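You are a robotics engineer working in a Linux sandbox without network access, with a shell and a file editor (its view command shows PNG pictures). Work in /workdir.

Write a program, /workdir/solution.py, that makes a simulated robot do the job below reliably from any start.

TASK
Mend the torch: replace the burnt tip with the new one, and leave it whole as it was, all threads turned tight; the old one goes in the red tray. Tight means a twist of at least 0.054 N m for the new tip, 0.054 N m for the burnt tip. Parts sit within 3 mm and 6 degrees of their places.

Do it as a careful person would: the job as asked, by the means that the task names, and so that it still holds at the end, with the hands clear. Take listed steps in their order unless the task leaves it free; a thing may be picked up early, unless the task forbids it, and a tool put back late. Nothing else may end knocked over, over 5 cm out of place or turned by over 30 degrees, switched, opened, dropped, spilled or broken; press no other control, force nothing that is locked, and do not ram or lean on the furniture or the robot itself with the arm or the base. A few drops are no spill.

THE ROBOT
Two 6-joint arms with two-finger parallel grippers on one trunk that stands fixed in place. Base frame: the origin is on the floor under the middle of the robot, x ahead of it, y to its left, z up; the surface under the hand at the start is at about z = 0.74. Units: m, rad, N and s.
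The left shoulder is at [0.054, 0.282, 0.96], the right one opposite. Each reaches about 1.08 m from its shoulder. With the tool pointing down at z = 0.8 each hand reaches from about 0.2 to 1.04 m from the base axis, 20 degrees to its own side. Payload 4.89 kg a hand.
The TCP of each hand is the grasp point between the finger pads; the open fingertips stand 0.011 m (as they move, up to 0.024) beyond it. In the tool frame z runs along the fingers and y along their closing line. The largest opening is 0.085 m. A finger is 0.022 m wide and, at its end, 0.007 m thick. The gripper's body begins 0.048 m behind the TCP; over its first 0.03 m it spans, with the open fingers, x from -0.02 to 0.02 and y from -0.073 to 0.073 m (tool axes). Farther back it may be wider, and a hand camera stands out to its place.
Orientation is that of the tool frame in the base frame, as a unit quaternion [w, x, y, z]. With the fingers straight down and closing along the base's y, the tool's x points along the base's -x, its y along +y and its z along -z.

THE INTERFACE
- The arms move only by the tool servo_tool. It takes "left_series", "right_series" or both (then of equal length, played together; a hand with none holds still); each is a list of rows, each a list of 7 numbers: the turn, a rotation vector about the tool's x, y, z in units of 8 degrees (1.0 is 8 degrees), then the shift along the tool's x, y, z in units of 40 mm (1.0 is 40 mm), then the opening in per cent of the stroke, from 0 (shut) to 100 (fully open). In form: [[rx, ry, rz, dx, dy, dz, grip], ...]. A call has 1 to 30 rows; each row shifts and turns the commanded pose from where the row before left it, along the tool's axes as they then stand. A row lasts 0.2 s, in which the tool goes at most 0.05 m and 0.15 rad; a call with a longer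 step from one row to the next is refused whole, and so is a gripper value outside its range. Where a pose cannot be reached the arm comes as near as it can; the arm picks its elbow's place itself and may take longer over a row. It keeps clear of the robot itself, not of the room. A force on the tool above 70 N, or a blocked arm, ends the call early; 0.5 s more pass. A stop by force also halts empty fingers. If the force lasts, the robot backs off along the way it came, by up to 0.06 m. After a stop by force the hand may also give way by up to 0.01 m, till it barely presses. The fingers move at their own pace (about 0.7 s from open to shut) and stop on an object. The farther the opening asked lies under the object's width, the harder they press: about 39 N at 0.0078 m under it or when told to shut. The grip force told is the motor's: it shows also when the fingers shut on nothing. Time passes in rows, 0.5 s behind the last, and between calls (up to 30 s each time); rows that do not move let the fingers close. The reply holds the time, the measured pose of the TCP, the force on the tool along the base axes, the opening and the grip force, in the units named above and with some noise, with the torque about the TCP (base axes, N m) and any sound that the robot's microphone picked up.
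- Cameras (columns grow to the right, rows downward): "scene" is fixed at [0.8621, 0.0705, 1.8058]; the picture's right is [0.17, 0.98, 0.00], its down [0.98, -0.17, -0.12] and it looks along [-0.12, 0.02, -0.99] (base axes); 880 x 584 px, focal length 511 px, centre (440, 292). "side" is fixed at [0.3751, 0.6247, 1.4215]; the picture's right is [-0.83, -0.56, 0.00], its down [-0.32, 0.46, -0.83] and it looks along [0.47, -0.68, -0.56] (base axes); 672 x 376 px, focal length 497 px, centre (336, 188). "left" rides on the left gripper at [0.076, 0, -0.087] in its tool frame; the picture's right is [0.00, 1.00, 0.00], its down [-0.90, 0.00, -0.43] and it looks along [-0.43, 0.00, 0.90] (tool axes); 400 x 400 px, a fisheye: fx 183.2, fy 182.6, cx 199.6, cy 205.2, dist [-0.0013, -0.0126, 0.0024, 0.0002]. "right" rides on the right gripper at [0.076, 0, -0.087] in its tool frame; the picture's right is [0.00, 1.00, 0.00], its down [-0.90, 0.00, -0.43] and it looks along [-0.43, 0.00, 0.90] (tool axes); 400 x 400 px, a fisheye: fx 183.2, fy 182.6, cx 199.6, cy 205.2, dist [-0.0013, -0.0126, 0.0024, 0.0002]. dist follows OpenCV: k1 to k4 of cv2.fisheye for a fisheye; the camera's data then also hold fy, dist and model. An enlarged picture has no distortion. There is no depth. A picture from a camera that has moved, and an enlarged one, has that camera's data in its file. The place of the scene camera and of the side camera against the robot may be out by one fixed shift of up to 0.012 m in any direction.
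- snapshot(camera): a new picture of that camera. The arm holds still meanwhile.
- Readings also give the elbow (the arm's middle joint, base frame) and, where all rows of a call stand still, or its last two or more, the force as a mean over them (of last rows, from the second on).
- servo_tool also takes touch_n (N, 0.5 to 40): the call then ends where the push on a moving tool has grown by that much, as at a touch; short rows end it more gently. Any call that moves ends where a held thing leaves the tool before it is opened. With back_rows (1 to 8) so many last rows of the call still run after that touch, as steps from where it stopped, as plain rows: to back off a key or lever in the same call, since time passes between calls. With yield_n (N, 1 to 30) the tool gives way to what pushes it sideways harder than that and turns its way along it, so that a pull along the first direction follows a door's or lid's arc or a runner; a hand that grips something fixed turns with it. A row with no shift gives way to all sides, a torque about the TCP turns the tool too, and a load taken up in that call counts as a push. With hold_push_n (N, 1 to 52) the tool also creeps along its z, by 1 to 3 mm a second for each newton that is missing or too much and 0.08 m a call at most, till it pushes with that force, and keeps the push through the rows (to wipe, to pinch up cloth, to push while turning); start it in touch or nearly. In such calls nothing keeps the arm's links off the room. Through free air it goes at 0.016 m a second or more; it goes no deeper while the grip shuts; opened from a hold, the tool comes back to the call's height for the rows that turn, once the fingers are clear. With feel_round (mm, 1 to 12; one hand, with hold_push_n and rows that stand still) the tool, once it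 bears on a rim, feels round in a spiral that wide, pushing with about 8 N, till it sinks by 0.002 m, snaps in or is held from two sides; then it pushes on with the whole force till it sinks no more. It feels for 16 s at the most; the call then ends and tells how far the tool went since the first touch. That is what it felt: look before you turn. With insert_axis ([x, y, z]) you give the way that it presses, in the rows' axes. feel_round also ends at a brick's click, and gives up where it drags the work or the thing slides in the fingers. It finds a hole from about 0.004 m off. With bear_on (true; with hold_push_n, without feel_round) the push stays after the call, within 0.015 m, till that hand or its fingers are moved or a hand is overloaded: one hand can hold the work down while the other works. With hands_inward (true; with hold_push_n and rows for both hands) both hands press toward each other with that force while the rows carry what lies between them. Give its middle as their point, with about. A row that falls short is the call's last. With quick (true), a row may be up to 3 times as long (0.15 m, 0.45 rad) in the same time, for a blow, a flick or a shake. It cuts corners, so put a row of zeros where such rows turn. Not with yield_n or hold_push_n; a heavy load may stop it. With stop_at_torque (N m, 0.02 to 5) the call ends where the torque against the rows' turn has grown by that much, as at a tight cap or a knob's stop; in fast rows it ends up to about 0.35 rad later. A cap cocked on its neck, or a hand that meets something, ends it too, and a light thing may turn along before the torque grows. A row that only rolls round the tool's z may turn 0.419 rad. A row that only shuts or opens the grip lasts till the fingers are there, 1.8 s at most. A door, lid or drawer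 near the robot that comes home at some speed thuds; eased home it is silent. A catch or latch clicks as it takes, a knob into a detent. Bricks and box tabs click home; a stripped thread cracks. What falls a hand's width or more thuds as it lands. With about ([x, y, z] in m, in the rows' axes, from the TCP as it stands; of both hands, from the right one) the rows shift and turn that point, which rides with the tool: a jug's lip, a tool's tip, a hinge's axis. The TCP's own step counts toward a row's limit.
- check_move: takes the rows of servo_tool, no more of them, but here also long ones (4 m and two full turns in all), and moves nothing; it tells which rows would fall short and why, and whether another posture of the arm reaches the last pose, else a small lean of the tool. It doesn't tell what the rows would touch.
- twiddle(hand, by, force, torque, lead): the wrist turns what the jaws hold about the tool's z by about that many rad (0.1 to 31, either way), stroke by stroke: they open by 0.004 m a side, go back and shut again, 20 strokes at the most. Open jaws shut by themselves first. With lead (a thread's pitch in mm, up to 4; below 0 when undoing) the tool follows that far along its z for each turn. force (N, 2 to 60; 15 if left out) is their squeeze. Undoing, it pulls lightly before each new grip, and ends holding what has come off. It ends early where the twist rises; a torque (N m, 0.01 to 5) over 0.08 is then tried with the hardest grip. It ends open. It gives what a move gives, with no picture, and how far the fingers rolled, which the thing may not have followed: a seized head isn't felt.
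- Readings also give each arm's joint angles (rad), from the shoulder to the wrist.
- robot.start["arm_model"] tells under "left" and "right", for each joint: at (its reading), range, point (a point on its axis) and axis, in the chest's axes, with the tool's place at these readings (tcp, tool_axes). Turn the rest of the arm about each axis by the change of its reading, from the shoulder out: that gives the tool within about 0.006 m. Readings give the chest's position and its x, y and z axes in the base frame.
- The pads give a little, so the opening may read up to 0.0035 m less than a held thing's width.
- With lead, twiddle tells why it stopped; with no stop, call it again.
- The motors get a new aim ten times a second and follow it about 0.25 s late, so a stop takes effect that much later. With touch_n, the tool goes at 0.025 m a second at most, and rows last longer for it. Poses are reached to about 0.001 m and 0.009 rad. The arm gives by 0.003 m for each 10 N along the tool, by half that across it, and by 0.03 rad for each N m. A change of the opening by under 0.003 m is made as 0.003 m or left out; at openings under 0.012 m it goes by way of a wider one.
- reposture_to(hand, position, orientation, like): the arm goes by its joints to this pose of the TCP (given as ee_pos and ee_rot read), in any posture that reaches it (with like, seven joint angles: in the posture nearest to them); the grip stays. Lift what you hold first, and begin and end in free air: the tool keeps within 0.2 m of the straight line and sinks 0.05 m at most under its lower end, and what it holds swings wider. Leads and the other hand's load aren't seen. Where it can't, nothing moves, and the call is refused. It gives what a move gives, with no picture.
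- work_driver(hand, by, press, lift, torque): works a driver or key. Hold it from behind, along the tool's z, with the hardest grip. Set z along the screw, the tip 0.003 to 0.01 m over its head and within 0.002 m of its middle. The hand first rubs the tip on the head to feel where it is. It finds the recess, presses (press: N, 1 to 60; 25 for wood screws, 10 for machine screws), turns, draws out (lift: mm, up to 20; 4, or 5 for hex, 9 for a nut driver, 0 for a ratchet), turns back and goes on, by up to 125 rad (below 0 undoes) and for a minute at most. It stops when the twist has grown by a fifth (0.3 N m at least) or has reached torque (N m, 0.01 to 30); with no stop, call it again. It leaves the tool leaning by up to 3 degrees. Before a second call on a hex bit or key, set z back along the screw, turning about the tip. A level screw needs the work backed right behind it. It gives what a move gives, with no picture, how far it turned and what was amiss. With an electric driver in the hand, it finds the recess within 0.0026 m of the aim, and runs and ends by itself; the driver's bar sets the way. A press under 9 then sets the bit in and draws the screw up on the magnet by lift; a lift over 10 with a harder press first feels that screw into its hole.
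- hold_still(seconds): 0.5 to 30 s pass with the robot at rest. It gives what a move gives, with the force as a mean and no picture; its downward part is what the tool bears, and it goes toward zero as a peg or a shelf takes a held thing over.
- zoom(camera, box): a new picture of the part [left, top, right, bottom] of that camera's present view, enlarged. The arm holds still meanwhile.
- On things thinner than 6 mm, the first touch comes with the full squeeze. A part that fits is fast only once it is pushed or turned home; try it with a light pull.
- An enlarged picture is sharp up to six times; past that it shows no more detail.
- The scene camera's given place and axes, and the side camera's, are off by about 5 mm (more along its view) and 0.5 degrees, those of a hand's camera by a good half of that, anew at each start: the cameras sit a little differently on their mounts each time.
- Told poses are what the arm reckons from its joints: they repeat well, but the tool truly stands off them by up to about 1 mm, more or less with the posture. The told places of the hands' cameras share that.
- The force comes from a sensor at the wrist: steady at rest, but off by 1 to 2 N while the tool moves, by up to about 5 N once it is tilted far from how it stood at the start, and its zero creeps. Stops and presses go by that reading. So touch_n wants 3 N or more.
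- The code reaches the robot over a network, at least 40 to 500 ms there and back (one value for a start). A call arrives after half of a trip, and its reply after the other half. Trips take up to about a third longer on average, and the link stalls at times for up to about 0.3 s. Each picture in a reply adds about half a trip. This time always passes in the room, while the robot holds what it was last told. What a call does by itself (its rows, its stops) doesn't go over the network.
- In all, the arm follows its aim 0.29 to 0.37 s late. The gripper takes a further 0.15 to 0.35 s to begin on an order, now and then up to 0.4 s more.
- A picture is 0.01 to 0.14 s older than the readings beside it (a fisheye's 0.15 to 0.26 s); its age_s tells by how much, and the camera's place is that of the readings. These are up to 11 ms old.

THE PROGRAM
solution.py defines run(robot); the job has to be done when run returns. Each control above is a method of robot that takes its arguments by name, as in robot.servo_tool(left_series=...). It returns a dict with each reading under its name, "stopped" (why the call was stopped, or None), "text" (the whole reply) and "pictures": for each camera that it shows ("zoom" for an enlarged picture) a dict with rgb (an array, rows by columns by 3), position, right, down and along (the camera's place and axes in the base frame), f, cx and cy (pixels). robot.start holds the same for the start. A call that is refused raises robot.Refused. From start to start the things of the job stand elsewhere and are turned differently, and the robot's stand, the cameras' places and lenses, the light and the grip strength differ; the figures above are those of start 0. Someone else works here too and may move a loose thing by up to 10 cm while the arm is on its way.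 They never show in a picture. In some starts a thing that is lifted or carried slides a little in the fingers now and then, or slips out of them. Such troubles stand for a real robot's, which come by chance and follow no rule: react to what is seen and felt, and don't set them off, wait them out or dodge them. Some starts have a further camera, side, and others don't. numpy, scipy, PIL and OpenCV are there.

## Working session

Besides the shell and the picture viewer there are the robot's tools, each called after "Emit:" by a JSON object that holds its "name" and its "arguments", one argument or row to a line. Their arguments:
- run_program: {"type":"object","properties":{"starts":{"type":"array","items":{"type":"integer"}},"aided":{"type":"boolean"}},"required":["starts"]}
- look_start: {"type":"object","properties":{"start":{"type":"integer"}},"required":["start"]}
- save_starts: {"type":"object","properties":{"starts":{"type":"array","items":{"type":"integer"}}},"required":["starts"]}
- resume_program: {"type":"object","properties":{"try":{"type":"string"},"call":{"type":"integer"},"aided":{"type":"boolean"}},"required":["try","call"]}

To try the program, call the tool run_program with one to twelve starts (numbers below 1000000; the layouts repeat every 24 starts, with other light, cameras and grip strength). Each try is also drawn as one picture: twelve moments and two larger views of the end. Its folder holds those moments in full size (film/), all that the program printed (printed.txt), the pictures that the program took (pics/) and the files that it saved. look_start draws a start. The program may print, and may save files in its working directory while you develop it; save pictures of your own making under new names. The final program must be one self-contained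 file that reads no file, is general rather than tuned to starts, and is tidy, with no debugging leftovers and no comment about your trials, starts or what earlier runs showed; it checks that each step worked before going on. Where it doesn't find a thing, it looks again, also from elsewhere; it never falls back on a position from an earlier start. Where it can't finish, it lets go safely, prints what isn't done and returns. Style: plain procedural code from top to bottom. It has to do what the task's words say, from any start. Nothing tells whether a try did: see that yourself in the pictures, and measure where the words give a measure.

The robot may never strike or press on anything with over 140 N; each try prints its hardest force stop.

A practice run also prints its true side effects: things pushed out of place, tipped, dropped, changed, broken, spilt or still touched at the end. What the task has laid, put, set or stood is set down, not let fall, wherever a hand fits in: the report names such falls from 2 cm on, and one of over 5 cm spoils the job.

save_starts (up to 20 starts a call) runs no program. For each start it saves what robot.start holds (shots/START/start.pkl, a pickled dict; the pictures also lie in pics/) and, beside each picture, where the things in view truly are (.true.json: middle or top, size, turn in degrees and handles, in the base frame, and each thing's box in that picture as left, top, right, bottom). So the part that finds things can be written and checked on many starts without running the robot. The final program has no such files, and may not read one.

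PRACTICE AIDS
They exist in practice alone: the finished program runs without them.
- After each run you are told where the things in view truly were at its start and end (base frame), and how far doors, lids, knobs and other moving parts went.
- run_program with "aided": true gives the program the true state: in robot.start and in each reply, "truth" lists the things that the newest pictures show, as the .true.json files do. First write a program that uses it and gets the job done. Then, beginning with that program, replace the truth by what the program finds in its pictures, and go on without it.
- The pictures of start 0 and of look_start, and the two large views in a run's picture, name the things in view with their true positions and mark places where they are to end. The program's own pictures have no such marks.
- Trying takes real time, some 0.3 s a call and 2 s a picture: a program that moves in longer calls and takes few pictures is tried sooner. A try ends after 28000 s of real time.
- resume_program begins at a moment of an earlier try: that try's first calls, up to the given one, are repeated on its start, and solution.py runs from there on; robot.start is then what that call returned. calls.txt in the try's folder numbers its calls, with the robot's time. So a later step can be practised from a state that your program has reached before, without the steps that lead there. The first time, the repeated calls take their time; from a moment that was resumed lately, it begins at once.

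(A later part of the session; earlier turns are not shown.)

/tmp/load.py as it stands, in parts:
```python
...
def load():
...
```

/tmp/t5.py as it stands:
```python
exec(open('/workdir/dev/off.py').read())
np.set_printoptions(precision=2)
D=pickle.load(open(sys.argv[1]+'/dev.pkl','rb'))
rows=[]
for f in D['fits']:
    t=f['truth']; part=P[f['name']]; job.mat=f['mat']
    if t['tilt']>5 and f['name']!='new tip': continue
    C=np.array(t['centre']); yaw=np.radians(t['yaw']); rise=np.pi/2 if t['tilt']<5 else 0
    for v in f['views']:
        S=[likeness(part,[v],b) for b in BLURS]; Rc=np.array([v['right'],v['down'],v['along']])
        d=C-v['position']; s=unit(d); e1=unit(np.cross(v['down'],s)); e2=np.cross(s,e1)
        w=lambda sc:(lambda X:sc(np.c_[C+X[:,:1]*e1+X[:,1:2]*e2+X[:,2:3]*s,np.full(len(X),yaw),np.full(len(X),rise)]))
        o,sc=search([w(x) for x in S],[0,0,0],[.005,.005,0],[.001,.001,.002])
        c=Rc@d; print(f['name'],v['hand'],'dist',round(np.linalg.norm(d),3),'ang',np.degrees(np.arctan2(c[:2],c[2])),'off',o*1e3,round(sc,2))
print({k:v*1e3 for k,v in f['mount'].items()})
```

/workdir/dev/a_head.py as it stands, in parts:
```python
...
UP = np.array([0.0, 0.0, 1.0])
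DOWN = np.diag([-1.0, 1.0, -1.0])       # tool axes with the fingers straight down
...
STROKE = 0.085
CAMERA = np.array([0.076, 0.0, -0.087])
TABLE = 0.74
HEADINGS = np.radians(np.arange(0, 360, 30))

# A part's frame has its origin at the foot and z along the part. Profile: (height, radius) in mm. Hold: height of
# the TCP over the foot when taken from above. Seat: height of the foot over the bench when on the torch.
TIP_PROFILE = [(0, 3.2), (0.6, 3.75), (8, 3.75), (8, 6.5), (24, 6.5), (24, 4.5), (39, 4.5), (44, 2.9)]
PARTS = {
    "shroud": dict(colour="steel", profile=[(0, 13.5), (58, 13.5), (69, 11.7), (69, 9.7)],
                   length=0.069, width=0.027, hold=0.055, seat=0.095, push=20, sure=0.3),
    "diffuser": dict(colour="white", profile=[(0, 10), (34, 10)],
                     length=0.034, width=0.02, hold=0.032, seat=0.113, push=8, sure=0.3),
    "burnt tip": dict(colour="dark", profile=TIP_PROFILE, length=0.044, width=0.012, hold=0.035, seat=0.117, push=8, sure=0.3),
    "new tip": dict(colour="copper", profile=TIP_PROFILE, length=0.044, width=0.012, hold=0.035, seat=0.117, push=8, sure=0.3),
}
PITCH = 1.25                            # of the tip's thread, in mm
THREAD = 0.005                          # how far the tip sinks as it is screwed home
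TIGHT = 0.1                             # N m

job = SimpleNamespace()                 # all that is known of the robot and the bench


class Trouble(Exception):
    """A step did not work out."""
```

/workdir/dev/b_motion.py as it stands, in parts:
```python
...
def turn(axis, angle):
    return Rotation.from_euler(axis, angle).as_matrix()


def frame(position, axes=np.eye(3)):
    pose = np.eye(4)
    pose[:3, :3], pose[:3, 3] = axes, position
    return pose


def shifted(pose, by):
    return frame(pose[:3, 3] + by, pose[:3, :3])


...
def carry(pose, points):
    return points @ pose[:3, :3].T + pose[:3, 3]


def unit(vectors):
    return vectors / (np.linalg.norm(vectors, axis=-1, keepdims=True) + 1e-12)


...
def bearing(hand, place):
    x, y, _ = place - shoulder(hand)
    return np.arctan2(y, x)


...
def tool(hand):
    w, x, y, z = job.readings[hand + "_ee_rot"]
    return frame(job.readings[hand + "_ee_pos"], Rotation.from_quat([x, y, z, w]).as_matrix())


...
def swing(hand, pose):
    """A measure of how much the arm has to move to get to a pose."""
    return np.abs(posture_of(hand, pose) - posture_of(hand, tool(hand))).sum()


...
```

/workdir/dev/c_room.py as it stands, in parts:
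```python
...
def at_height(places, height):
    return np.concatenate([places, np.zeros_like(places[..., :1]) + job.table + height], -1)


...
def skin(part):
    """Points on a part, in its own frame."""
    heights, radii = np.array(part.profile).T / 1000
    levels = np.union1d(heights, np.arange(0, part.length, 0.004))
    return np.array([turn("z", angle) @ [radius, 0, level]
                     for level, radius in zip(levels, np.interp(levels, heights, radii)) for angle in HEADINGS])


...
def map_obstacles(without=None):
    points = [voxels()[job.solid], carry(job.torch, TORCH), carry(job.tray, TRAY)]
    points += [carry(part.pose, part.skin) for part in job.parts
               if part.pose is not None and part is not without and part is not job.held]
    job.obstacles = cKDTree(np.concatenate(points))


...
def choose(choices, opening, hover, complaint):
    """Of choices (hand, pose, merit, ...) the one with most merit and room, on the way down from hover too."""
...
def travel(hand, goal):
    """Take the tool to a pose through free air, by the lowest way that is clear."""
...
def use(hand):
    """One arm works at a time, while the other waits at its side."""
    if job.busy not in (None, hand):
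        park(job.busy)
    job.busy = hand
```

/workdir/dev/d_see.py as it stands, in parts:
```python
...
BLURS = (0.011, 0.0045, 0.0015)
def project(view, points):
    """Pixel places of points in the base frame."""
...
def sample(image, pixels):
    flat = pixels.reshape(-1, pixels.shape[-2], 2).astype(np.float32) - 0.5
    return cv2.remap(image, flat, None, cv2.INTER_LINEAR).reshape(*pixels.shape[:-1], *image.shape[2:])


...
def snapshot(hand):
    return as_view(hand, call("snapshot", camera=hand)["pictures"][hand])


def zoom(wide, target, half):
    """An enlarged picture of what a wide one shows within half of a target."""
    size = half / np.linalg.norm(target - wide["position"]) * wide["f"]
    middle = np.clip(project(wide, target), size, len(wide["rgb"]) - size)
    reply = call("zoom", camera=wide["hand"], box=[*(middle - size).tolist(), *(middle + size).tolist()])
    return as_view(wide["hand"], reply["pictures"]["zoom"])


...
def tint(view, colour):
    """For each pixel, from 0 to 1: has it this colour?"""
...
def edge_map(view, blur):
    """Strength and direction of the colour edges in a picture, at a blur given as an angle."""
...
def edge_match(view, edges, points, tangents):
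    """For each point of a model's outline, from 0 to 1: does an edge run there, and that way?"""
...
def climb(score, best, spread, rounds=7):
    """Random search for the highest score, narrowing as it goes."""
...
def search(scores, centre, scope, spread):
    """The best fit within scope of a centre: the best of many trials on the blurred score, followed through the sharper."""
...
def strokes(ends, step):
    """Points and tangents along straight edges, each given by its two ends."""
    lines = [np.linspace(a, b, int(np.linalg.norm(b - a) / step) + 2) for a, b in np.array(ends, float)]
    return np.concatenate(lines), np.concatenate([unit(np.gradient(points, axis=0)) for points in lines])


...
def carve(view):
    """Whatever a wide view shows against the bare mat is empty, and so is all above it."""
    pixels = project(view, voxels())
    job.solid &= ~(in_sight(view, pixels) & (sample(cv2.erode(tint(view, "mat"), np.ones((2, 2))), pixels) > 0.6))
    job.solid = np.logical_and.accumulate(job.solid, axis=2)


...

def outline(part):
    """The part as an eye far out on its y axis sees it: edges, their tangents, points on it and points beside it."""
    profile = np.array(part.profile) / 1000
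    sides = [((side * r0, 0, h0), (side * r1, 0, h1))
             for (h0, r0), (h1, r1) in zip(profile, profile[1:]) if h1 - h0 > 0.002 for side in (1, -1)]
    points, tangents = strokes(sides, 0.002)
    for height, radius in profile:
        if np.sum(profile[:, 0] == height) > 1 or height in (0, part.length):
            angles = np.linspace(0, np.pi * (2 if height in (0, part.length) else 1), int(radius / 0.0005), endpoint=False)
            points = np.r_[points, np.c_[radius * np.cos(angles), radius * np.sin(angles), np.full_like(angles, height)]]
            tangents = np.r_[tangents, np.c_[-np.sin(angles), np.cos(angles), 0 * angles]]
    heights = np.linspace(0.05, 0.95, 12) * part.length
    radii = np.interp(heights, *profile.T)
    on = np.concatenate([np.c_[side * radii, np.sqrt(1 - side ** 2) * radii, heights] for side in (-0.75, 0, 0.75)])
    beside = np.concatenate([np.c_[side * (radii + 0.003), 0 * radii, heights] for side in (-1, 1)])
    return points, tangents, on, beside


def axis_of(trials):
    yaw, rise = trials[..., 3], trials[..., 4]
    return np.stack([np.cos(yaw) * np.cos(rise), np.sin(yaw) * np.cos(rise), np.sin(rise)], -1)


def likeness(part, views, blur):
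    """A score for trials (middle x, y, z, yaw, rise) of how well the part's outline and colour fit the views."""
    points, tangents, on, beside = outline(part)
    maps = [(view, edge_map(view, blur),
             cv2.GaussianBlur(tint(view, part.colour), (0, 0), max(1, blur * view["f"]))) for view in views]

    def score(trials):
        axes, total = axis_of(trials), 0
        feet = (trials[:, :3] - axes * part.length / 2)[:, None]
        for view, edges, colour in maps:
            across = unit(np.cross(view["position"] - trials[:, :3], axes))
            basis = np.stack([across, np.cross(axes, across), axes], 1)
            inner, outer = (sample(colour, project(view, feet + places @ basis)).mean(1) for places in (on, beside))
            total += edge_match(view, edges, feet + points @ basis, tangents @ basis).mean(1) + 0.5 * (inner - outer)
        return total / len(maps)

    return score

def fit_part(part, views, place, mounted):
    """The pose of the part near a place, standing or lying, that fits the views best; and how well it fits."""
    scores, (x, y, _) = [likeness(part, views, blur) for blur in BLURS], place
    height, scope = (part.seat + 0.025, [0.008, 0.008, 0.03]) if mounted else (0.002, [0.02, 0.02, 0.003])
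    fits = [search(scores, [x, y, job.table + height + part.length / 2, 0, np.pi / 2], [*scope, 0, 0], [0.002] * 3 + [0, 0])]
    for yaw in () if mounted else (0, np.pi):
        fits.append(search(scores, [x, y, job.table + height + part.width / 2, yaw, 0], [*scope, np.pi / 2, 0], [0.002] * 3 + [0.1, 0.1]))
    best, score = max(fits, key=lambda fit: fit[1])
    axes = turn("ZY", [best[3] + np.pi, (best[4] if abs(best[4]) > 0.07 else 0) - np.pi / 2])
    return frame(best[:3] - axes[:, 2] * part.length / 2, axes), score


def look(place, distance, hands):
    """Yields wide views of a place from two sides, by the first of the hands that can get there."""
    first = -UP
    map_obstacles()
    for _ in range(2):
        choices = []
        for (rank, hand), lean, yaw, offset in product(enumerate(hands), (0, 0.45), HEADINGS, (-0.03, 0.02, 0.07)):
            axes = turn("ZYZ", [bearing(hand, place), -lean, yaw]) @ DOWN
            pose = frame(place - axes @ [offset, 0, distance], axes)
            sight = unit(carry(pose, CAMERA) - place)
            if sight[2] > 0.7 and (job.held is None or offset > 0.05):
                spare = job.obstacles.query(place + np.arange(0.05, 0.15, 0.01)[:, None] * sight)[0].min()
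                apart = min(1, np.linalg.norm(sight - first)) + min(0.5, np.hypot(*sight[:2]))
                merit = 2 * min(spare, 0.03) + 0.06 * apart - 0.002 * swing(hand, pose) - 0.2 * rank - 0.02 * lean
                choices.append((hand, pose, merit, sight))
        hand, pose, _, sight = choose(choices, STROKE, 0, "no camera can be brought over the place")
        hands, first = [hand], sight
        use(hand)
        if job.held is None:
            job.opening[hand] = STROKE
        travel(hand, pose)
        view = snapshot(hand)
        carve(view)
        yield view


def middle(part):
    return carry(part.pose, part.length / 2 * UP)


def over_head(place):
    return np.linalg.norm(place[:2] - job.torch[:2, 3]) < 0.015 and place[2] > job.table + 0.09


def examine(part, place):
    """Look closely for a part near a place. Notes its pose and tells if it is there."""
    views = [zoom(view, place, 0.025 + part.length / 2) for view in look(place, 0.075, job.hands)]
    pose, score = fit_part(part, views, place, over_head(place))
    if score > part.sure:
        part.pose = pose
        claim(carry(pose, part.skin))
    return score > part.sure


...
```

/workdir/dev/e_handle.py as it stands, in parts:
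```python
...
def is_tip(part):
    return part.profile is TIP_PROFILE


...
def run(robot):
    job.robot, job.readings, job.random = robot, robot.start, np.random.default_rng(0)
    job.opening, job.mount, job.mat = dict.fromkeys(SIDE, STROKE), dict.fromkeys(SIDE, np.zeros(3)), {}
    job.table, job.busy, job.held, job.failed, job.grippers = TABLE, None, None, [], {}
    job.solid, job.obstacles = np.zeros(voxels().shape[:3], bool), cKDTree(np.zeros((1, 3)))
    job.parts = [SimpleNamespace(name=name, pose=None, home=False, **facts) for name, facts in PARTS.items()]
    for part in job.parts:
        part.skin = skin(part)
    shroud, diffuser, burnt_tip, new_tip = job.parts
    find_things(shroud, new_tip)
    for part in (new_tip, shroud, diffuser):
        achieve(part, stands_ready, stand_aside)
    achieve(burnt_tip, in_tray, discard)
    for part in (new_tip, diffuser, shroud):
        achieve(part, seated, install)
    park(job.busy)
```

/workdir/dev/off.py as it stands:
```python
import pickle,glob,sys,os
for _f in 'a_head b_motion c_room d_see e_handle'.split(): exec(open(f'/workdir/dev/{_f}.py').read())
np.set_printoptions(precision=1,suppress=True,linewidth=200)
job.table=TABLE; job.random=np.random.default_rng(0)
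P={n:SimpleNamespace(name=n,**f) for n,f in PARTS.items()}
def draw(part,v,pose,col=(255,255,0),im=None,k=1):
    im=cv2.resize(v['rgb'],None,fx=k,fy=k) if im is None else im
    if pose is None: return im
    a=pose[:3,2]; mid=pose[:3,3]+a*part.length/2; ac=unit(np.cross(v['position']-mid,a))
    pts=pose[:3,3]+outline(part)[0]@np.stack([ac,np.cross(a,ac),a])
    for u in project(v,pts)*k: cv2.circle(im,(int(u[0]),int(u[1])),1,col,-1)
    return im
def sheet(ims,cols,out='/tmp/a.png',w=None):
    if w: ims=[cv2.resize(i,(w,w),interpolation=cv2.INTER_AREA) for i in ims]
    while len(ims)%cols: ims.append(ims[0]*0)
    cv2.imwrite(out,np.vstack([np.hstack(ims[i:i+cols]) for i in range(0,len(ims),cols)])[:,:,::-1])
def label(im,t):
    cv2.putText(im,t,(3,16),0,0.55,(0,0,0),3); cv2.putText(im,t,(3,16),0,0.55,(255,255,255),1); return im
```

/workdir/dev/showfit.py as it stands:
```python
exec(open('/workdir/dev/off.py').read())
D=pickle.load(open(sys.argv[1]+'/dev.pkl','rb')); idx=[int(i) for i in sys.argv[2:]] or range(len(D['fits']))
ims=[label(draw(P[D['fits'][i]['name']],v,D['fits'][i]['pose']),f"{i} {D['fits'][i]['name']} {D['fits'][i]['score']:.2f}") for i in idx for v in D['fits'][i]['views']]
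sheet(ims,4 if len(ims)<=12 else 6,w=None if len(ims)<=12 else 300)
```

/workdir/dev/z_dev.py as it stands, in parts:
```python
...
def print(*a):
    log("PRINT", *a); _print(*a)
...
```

View /workdir/start0/pics/000_side.png

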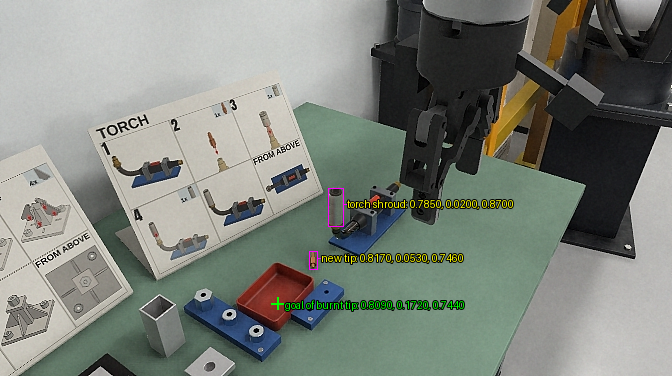

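```bash
cd /workdir; python dev/showfit.py runs/016_start23 0 1 3 5 6 7; python /tmp/t5.py runs/016_start23
```

```text
shroud right dist 0.165 ang [-0.63 -4.24] off [-1.16 -2.53  2.81] 0.79
shroud right dist 0.189 ang [0.55 9.83] off [-0.78 -4.    3.95] 0.75
new tip right dist 0.19 ang [1.25 7.6 ] off [-2.11 -1.51  4.76] 0.94
new tip right dist 0.194 ang [-3.65  8.89] off [-0.45 -0.94 -0.37] 1.04
new tip right dist 0.187 ang [-0.75 10.13] off [-0.27 -0.75 -1.22] 1.02
new tip right dist 0.189 ang [-0.3  10.57] off [-1.66 -1.87  1.03] 0.98
new tip right dist 0.193 ang [ 0.08 10.74] off [-1.46 -1.78 -1.63] 0.88
new tip right dist 0.188 ang [-0.57  9.  ] off [-0.41 -1.23 -0.64] 0.87
shroud right dist 0.19 ang [-0.52  9.79] off [-0.68 -2.61  0.08] 0.95
shroud right dist 0.167 ang [-0.28 -4.19] off [-1.26 -2.39  2.94] 0.8
shroud right dist 0.192 ang [-0.44  9.88] off [-0.41 -0.07  8.15] 0.4
shroud right dist 0.191 ang [-0.48  9.45] off [-1.1   0.59  7.69] 0.45
diffuser right dist 0.192 ang [-0.72 10.52] off [-1.18 -1.29  0.55] 1.07
diffuser right dist 0.189 ang [-0.55  9.21] off [-1.08 -2.33  0.59] 1.2
diffuser right dist 0.191 ang [-0.19 10.29] off [-1.28 -1.86  1.29] 0.92
diffuser right dist 0.189 ang [-0.27 10.  ] off [-0.86 -1.05  2.  ] 0.81
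burnt tip right dist 0.19 ang [-0.45 10.35] off [-0.45 -0.73 -1.51] 0.72
burnt tip right dist 0.189 ang [-0.64  9.42] off [-1.53 -1.84 -0.24] 1.02
new tip right dist 0.19 ang [-0.3  10.05] off [-1.25 -1.4  -3.84] 0.91
new tip right dist 0.191 ang [-0.47  9.95] off [-0.52 -2.18 -1.03] 0.97
new tip right dist 0.193 ang [-0.44  9.54] off [-1.39 -1.49 -2.24] 0.91
new tip right dist 0.192 ang [-0.39  9.37] off [ -0.78  -1.01 -11.35] 1.04
diffuser right dist 0.19 ang [-0.74  9.95] off [-0.78 -1.1   2.18] 0.78
diffuser right dist 0.19 ang [-0.2  10.07] off [-1.45 -1.95  1.92] 1.04
diffuser right dist 0.19 ang [-0.09 10.1 ] off [-1.88 -1.72  0.88] 1.15
diffuser right dist 0.19 ang [-0.81  9.46] off [-0.6  -1.34  1.66] 1.01
shroud right dist 0.189 ang [-0.68 10.15] off [-0.83  0.73 10.87] 0.45
shroud right dist 0.166 ang [-0.24 -4.49] off [-0.41  0.94 13.25] 0.47
shroud right dist 0.165 ang [-0.05 -3.57] off [-1.45 -1.69  1.57] 0.87
shroud right dist 0.188 ang [-0.39 10.11] off [-0.18 -2.55  0.27] 0.93
{'left': array([1.87, 0.36, 1.88]), 'right': array([3.88, 1.46, 6.6 ])}
```

View /tmp/a.png

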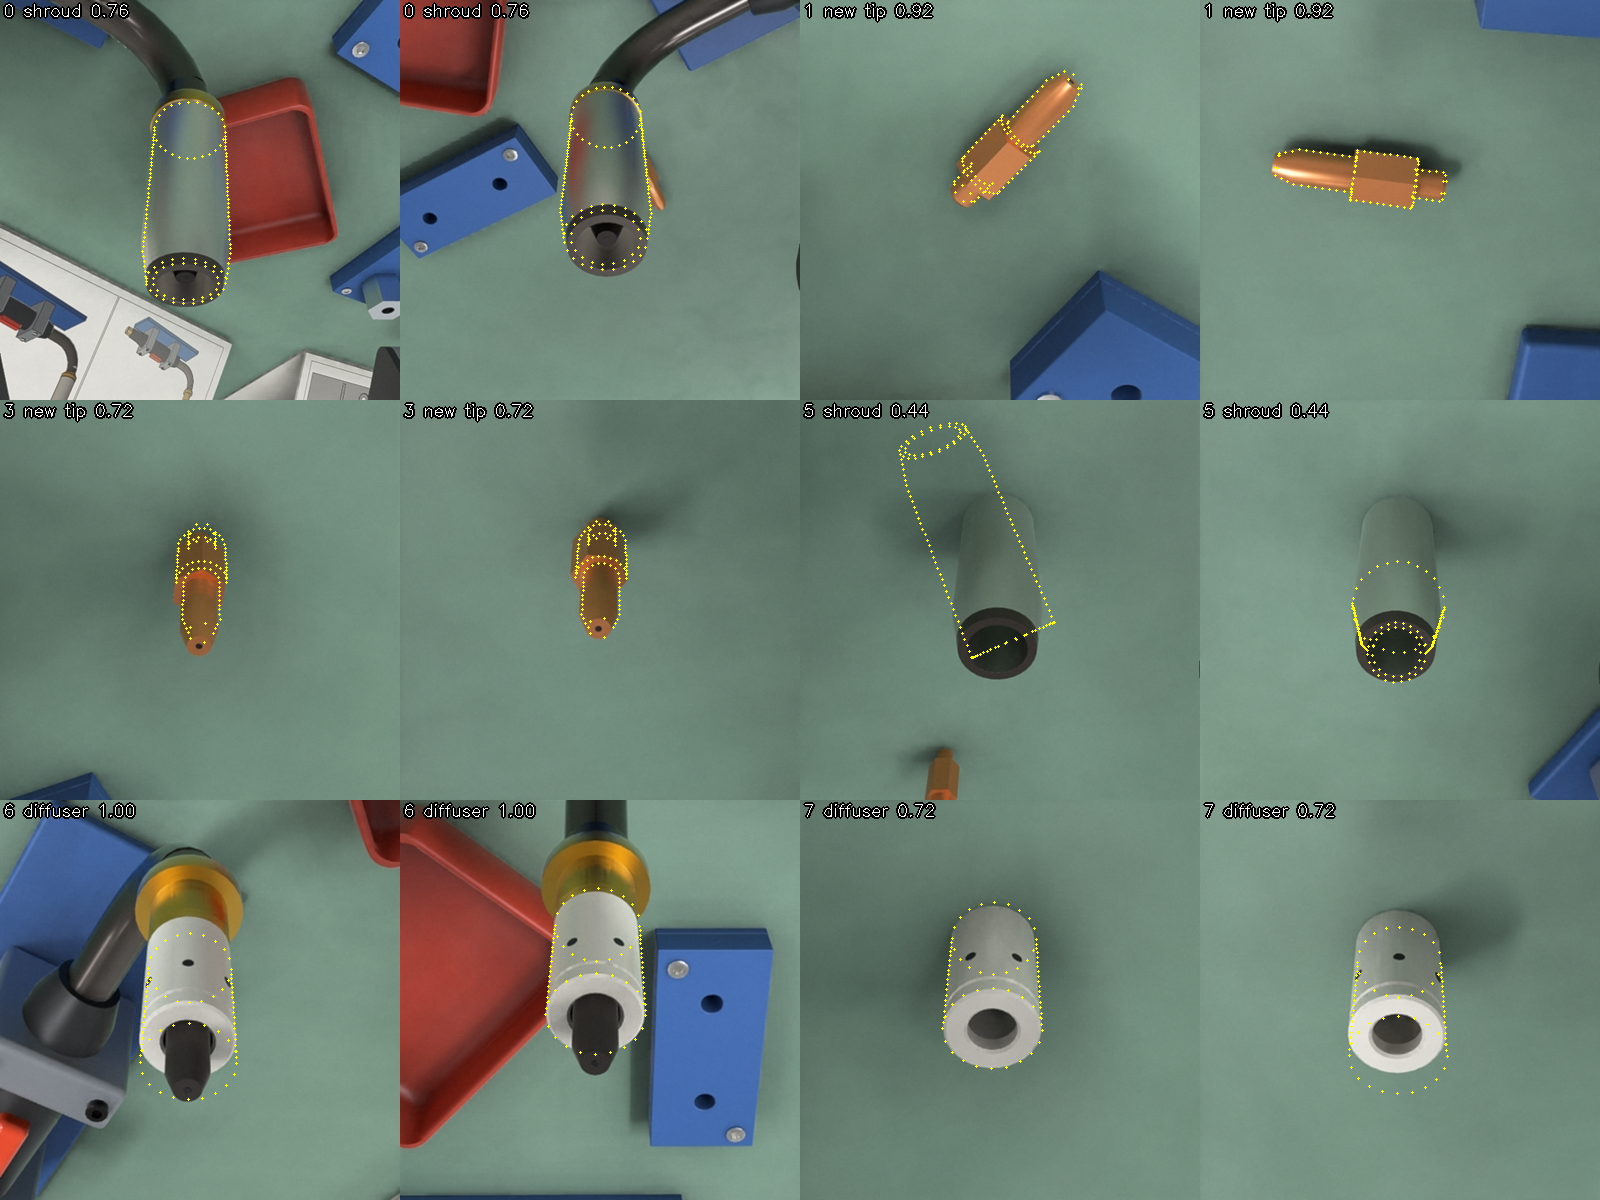

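```bash
cd /workdir; python - <<'E'
import re
s=open('dev/d_see.py').read()
a=s.index('def outline(part):'); b=s.index('def look(place')
new='''def outline(part):
    """The part's edges as an eye far out on its y axis sees them: points, tangents, and the end that each needs in view."""
    profile = np.array(part.profile) / 1000
    points, tangents = strokes([((side * r0, 0, h0), (side * r1, 0, h1)) for (h0, r0), (h1, r1) in zip(profile, profile[1:])
                                if h1 - h0 > 0.002 for side in (1, -1)], part.length / 16)
    ends = np.zeros(len(points))
    for height, radius, bore in part.rims:
        end = np.sign(height / 1000 - part.length / 2) * (height / 1000 in (0, part.length))
        angles = np.linspace(0, np.pi * (1 + abs(end)), int(1.5 * radius * (1 + abs(end))), endpoint=False)
        points = np.r_[points, np.c_[radius * np.cos(angles), radius * np.sin(angles), height + 0 * angles] / 1000]
        tangents = np.r_[tangents, np.c_[-np.sin(angles), np.cos(angles), 0 * angles]]
        ends = np.r_[ends, end * (bore | (angles > np.pi))]
    return points, tangents, ends


def swatches(part):
    """Points that the same eye sees on the coloured stretch of the part, and beside it."""
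    heights = np.linspace(*part.coloured, 12) / 1000
    radii = np.interp(heights, *np.array(part.profile).T / 1000)
    on = np.concatenate([np.c_[side * radii, np.sqrt(1 - side ** 2) * radii, heights] for side in (-0.75, 0, 0.75)])
    return on, np.concatenate([np.c_[side * (radii + 0.003), 0 * radii, heights] for side in (-1, 1)])


def likeness(part, view, blur):
    """A score of how well the part's outline and colour fit a view, for trial places of its middle and ways of its axis."""
    (points, tangents, ends), places = outline(part), swatches(part)
    edges, colour = edge_map(view, blur), cv2.GaussianBlur(tint(view, part.colour), (0, 0), max(1, blur * view["f"]))

    def score(middles, axes):
        sights, axes = np.broadcast_arrays(unit(view["position"] - middles), axes)
        across = unit(np.cross(sights, axes))
        feet, basis = (middles - axes * part.length / 2)[:, None], np.stack([across, np.cross(axes, across), axes], 1)
        shown = np.clip(5 * np.outer((sights * axes).sum(1), ends), 0, 1) + (ends == 0)
        match = np.average(edge_match(view, edges, feet + points @ basis, tangents @ basis), 1, shown)
        inner, outer = (sample(colour, project(view, feet + swatch @ basis)).mean(1) for swatch in places)
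        return match + 0.5 * (inner - outer)

    return score


def axis_of(yaw, rise):
    return np.stack([np.cos(yaw) * np.cos(rise), np.sin(yaw) * np.cos(rise), np.sin(rise)], -1)


def fit_part(part, views, place):
    """The pose of the part near a place, standing or lying, that fits the views best; and how well it fits."""
    scores = [lambda trials, singles=[likeness(part, view, blur) for view in views]:
              np.mean([single(trials[:, :3], axis_of(*trials[:, 3:].T)) for single in singles], 0) for blur in BLURS]
    height, scope = (part.seat + 0.025, [0.008, 0.008, 0.03]) if over_head(place) else (0.002, [0.02, 0.02, 0.003])
    fits = [search(scores, [*at_height(place[:2], height + part.length / 2), 0, np.pi / 2], [*scope, 0, 0], [0.002] * 3 + [0, 0])]
    for yaw in () if over_head(place) else (0, np.pi):
        fit = search(scores, [*at_height(place[:2], height + part.width / 2), yaw, 0], [*scope, np.pi / 2, 0], [0.002] * 3 + [0.1, 0.1])
        fits += [fit] * int(abs(fit[0][4]) < 0.7)
    (*centre, yaw, rise), score = max(fits, key=lambda fit: fit[1])
    axes = turn("ZY", [yaw + np.pi, (rise if abs(rise) > 0.07 else 0) - np.pi / 2])
    pose = frame(centre - axes[:, 2] * part.length / 2, axes)
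    clearance = carry(pose, part.skin)[:, 2].min() - TABLE
    return shifted(pose, -clearance * UP * (clearance < 0.002)), score


'''
s=s[:a]+new+s[b:]
a=s.index('def look(place'); b=s.index('def middle(part)')
s=s[:a]+'''def look(place, distance, hands, count=2):
    """Yields wide views of a place from different sides, by the first of the hands that can get there."""
    sights = []
    map_obstacles()
    for _ in range(count):
        choices = []
        for (rank, hand), lean, yaw, offset in product(enumerate(hands), (0, 0.45), HEADINGS, (-0.03, 0.02, 0.07)):
            axes = turn("ZYZ", [bearing(hand, place), -lean, yaw]) @ DOWN
            pose = frame(place - axes @ [offset, 0, distance], axes)
            sight = unit(carry(pose, CAMERA) - place)
            if sight[2] > 0.7 and (job.held is None or offset > 0.05):
                spare = job.obstacles.query(place + np.arange(0.05, 0.15, 0.01)[:, None] * sight)[0].min()
                apart = min([1, *(np.linalg.norm(sight - other) for other in sights)]) + min(0.5, np.hypot(*sight[:2]))
                merit = 2 * min(spare, 0.03) + 0.06 * apart - 0.002 * swing(hand, pose) - 0.2 * rank - 0.02 * lean
                choices.append((hand, pose, merit, sight))
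        hand, pose, _, sight = choose(choices, STROKE, 0, "no camera can be brought over the place")
        hands, sights = [hand], sights + [sight]
        use(hand)
        if job.held is None:
            job.opening[hand] = STROKE
        travel(hand, pose)
        view = snapshot(hand)
        carve(view)
        yield view


'''+s[b:]
a=s.index('def examine(part')
s=s[:a]+'''def measure_head(shroud):
    """Look at the shroud from all round. That gives the head's place, and what error is left in the camera's."""
    place = middle(shroud)
    views = [zoom(view, place, 0.06) for view in look(place, 0.075, job.hands, 4)]
    across = np.array([[view["right"], view["down"]] for view in views])
    scores = [lambda trials, singles=[likeness(shroud, view, blur) for view in views]:
              np.mean([single(place + trials[:, :2] @ np.eye(2, 3) - trials[:, 2:] @ axes, UP)
                       for single, axes in zip(singles, across)], 0) for blur in BLURS]
    best, score = search(scores, [0] * 4, [0.01, 0.01, 0.003, 0.003], [0.0015] * 4)
    if score > shroud.sure:
        job.torch[:2, 3] += best[:2]
        job.mount[job.busy] = job.mount[job.busy] + best[2:] @ across[-1] @ tool(job.busy)[:3, :3]
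    return score > shroud.sure


'''+s[a:]
s=s.replace("fit_part(part, views, place, over_head(place))","fit_part(part, views, place)")
open('dev/d_see.py','w').write(s)
for f in 'c_room d_see e_handle'.split():
    s=open(f'dev/{f}.py').read().replace('job.table, job.busy, job.held, job.failed, job.grippers = TABLE, None','job.busy, job.held, job.failed, job.grippers = None').replace('job.table','TABLE'); open(f'dev/{f}.py','w').write(s)
s=open('dev/a_head.py').read()
a=s.index("# A part's frame"); b=s.index('PITCH =')
s=s[:a]+'''# A part's frame has its origin at the foot and z along the part.
#   profile: (height, radius) in mm          rims: (height, radius, is it a bore) of the circles that show, in mm
#   coloured: the stretch that has the colour, in mm        sure: the least likeness at which it counts as seen
#   hold: the TCP's height over the foot when it is taken from above
#   seat: the foot's height over the bench when it is on the torch        push: the force that seats it
TIP = dict(profile=[(0, 3.2), (0.6, 3.75), (8, 3.75), (8, 6.5), (24, 6.5), (24, 4.5), (39, 4.5), (44, 2.9)],
           rims=[(0, 3.4, False), (8, 6.5, False), (24, 6.5, False), (24, 4.5, False), (44, 2.9, False)],
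           coloured=(2, 42), sure=0.3, length=0.044, width=0.012, hold=0.035, seat=0.117, push=8)
PARTS = {
    "shroud": dict(profile=[(0, 13.5), (58, 13.5), (69, 11.7)], colour="dark", coloured=(67, 68.5), sure=0.3,
                   rims=[(0, 13.5, False), (0, 11.2, True), (66.5, 12.1, False), (69, 11.7, False), (69, 9.4, True)],
                   length=0.069, width=0.027, hold=0.055, seat=0.095, push=20),
    "diffuser": dict(profile=[(0, 10), (34, 10)], colour="white", coloured=(2, 32), sure=0.3,
                     rims=[(0, 10, False), (0, 7.5, True), (29, 10, False), (34, 9.7, False), (34, 5.2, True)],
                     length=0.034, width=0.02, hold=0.032, seat=0.113, push=8),
    "burnt tip": dict(TIP, colour="dark"),
    "new tip": dict(TIP, colour="copper"),
}
'''+s[b:]
open('dev/a_head.py','w').write(s)
s=open('dev/e_handle.py').read().replace('part.profile is TIP_PROFILE','part.name.endswith("tip")')
open('dev/e_handle.py','w').write(s)
s=open('dev/off.py').read().replace("job.table=TABLE; ","").replace("def draw(","for p in P.values(): p.skin=skin(p)\ndef draw(").replace("pts=pose[:3,3]+outline(part)[0]@","o=outline(part); pts=pose[:3,3]+o[0][(o[2]==0)|(o[2]*(a@(v['position']-mid))>0)]@")
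open('dev/off.py','w').write(s)
E
cat > /tmp/t7.py <<'E'
exec(open('/workdir/dev/off.py').read())
np.set_printoptions(precision=2)
D=pickle.load(open('runs/016_start23/dev.pkl','rb')); F=D['fits']; job.mat=F[0]['mat']
shroud=P['shroud']; views=F[0]['views']+F[4]['views']; place=F[0]['place'].copy()
across = np.array([[view["right"], view["down"]] for view in views])
scores = [lambda trials, singles=[likeness(shroud, view, blur) for view in views]:
              np.mean([single(place + trials[:, :2] @ np.eye(2, 3) - trials[:, 2:] @ axes, UP)
                       for single, axes in zip(singles, across)], 0) for blur in BLURS]
best, score = search(scores, [0] * 4, [0.01, 0.01, 0.003, 0.003], [0.0015] * 4)
print(place*1e3,best*1e3,score,(place[:2]+best[:2])*1e3)
job.torch=frame([.735,-.03,.74]); ims=[]
for i,f in enumerate(F):
    V=[dict(v,position=v['position']+best[2:]@np.array([v['right'],v['down']])) for v in f['views']]
    p=P[f['name']]; pose,s=fit_part(p,V,f['place']); mid=carry(pose,p.length/2*UP)
    print(i,f['name'],round(s,2),(mid-f['truth']['centre'])*1e3,round(np.degrees(np.arccos(pose[2,2]))))
    if i in(0,3,5,6,7,8): ims+=[label(draw(p,v,pose,k=2)[150:650,150:650].copy(),f"{i} {s:.2f}") for v in V]
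sheet(ims,4)
E
python /tmp/t7.py
```

```text
[735.  -27.  869.5] [-0.06 -4.1   0.93  1.01] 0.9282486627605768 [734.94 -31.1 ]
0 shroud 0.98 [ 0.22 -0.38 -1.67] 0
1 new tip 1.01 [ 0.37 -0.71  0.5 ] 90
2 new tip 1.02 [ 0.5  -0.74  0.5 ] 90
3 new tip 0.91 [ 0.47 -0.36  0.  ] 0
4 shroud 0.92 [-0.33 -1.22 -0.28] 0
5 shroud 0.87 [-0.23 -0.74  0.5 ] 0
6 diffuser 1.09 [ 0.13 -0.67 -1.43] 0
7 diffuser 0.9 [ 0.18 -0.53  0.  ] 0
8 burnt tip 0.89 [ 0.43 -0.74 -0.8 ] 0
9 burnt tip 1.01 [ 0.84 -0.75 -1.1 ] 90
10 new tip 0.97 [ 0.46 -0.28  0.  ] 0
11 new tip 1.0 [ 0.38 -0.36 -0.84] 0
12 diffuser 0.95 [ 0.29 -0.57  0.  ] 0
13 diffuser 1.05 [-0.11 -0.87 -1.42] 0
14 shroud 0.89 [-0.2  -0.59  0.5 ] 0
15 shroud 0.9 [ 1.39 -0.53 -0.72] 0
```

View /tmp/a.png

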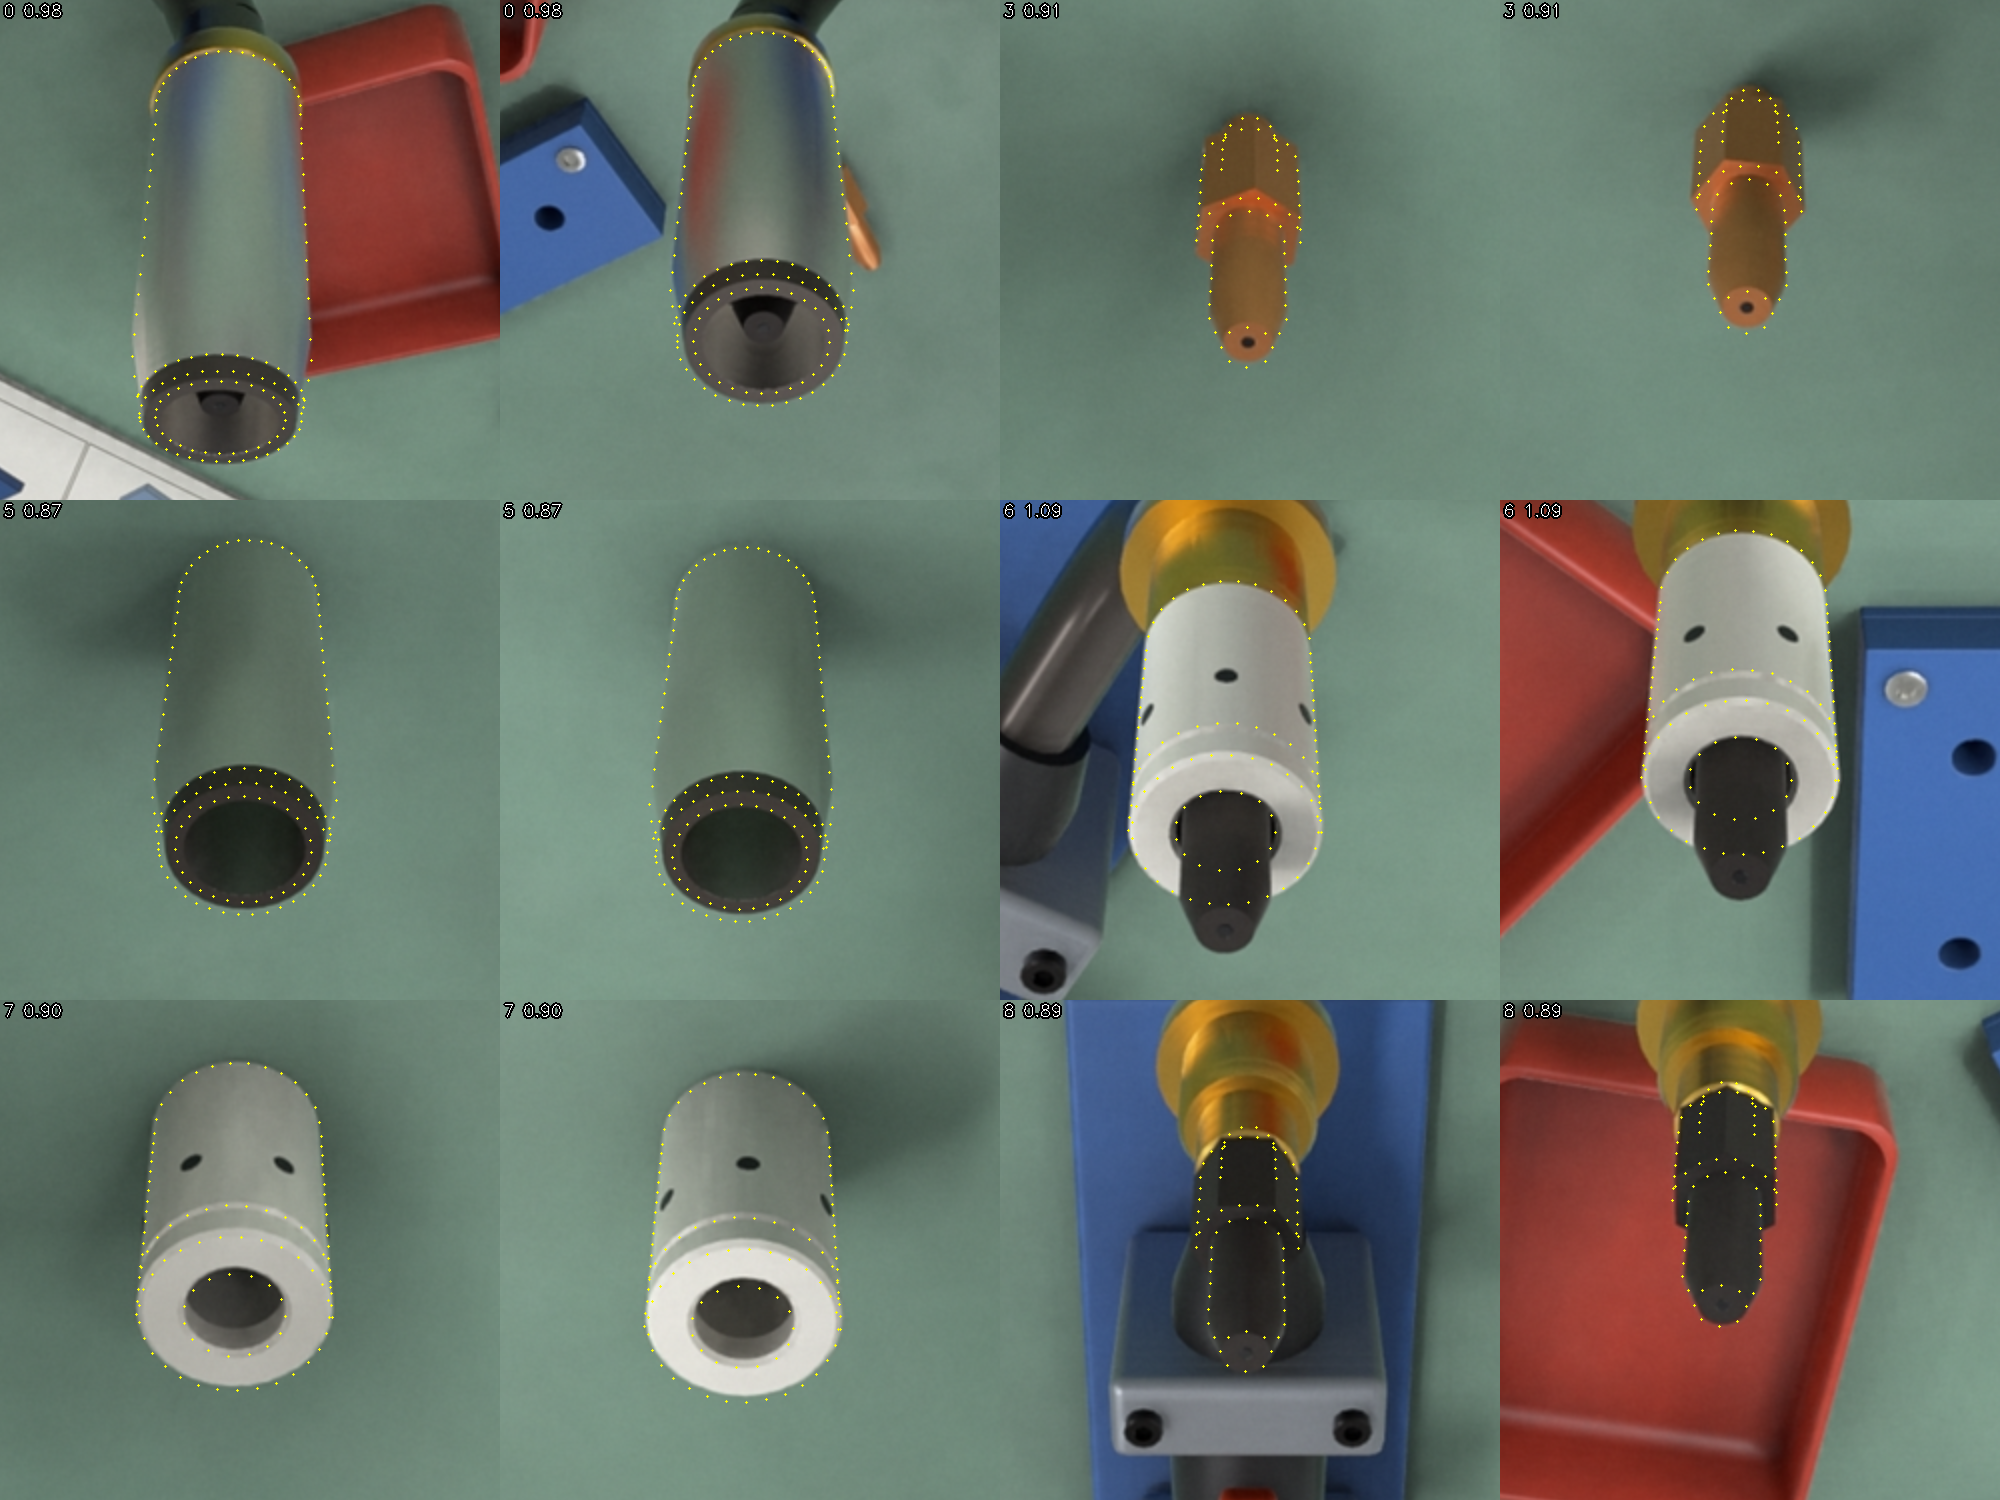

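```bash
cd /workdir; cat > /tmp/t8.py <<'E'
exec(open('/workdir/dev/off.py').read())
from scipy.optimize import minimize
np.set_printoptions(precision=2)
D=pickle.load(open('runs/016_start23/dev.pkl','rb')); F=D['fits']; job.mat=F[0]['mat']
_e=edge_map; C={}
def edge_map(v,b):
    k=(id(v['rgb']),b)
    if k not in C: C[k]=_e(v,b)
    return C[k]
_t=tint
def tint(v,c): return np.zeros((8,8),np.float32)
def run_(name,idx,mk,x0):
    p=P[name]; V=[]
    for i in idx:
        for v in F[i]['views']:
            V.append([dict(v,position=v['position']+np.array([.001,.0014])@np.array([v['right'],v['down']])),np.array(F[i]['truth']['centre']),np.zeros(2)])
    def one(v,c,o,b):
        s=likeness(p,v,b); A=np.array([v['right'],v['down']])
        return climb(lambda t:s(c+t@A,UP),o,np.array([.0005]*2),4)
    for it in range(3):
        mk(p,x0)
        for w in V: w[2]=one(*w,.0045 if it==0 else .0015)[0]
        def f(x):
            mk(p,x); return -np.mean([likeness(p,v,.003 if it==0 else .0015)((c+o@np.array([v['right'],v['down']]))[None],UP)[0] for v,c,o in V])
        x0=np.array(x0,float)
        for k in list(range(len(x0)))*2:
            T=[x0+np.eye(len(x0))[k]*d for d in np.arange(-.6,.61,.1)]; x0=min(T,key=f)
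        print(name,x0,f(x0))
    print((np.array([w[2] for w in V])*1e3).T)
def mk(p,x):
    L=round(x[0],1); p.length=L/1000; p.profile=[(0,x[1]),(x[2],x[1]),(L,x[3])]; p.rims=[(0,x[1],False),(x[4],x[5],False),(L,x[3],False),(L,x[6],True)]
run_('shroud',[0,4,5,14,15],mk,[69,13.5,58,11.5,66.5,11.9,9.3])
def mk(p,x):
    L=round(x[0],1); p.length=L/1000; p.profile=[(0,x[1]),(L,x[1])]; p.rims=[(0,x[1],False),(x[2],x[1],False),(L,x[3],False),(L,x[4],True)]
run_('diffuser',[6,7,12,13],mk,[34,10,29,9.7,5.2])
E
python /tmp/t8.py
```

```text
shroud [69.3 13.5 56.8 10.9 66.2 11.5  8.3] -0.5862210867338802
shroud [69.4 13.5 55.6 10.9 65.8 11.5  8.3] -0.6212534093555524
shroud [69.4 13.6 54.4 10.9 65.8 11.5  8.3] -0.6225494495678431
[[-0.48  0.57  0.41 -0.55  0.25 -0.38  0.45 -0.19 -0.29  1.07]
 [-0.59 -1.08 -0.02 -0.75 -0.28  0.52  0.66  0.17  0.35  0.09]]
diffuser [33.6  9.9 28.4  9.9  5.3] -0.7066790708309192
diffuser [33.2  9.9 28.4 10.   5.3] -0.6915146617994138
diffuser [33.2  9.9 28.4 10.   5.3] -0.6921334244600353
[[-0.11 -0.07 -0.29  0.1   0.2  -0.44 -0.8   0.44]
 [ 0.18 -0.92 -0.47  0.29  0.23 -0.58 -0.32  0.12]]
```

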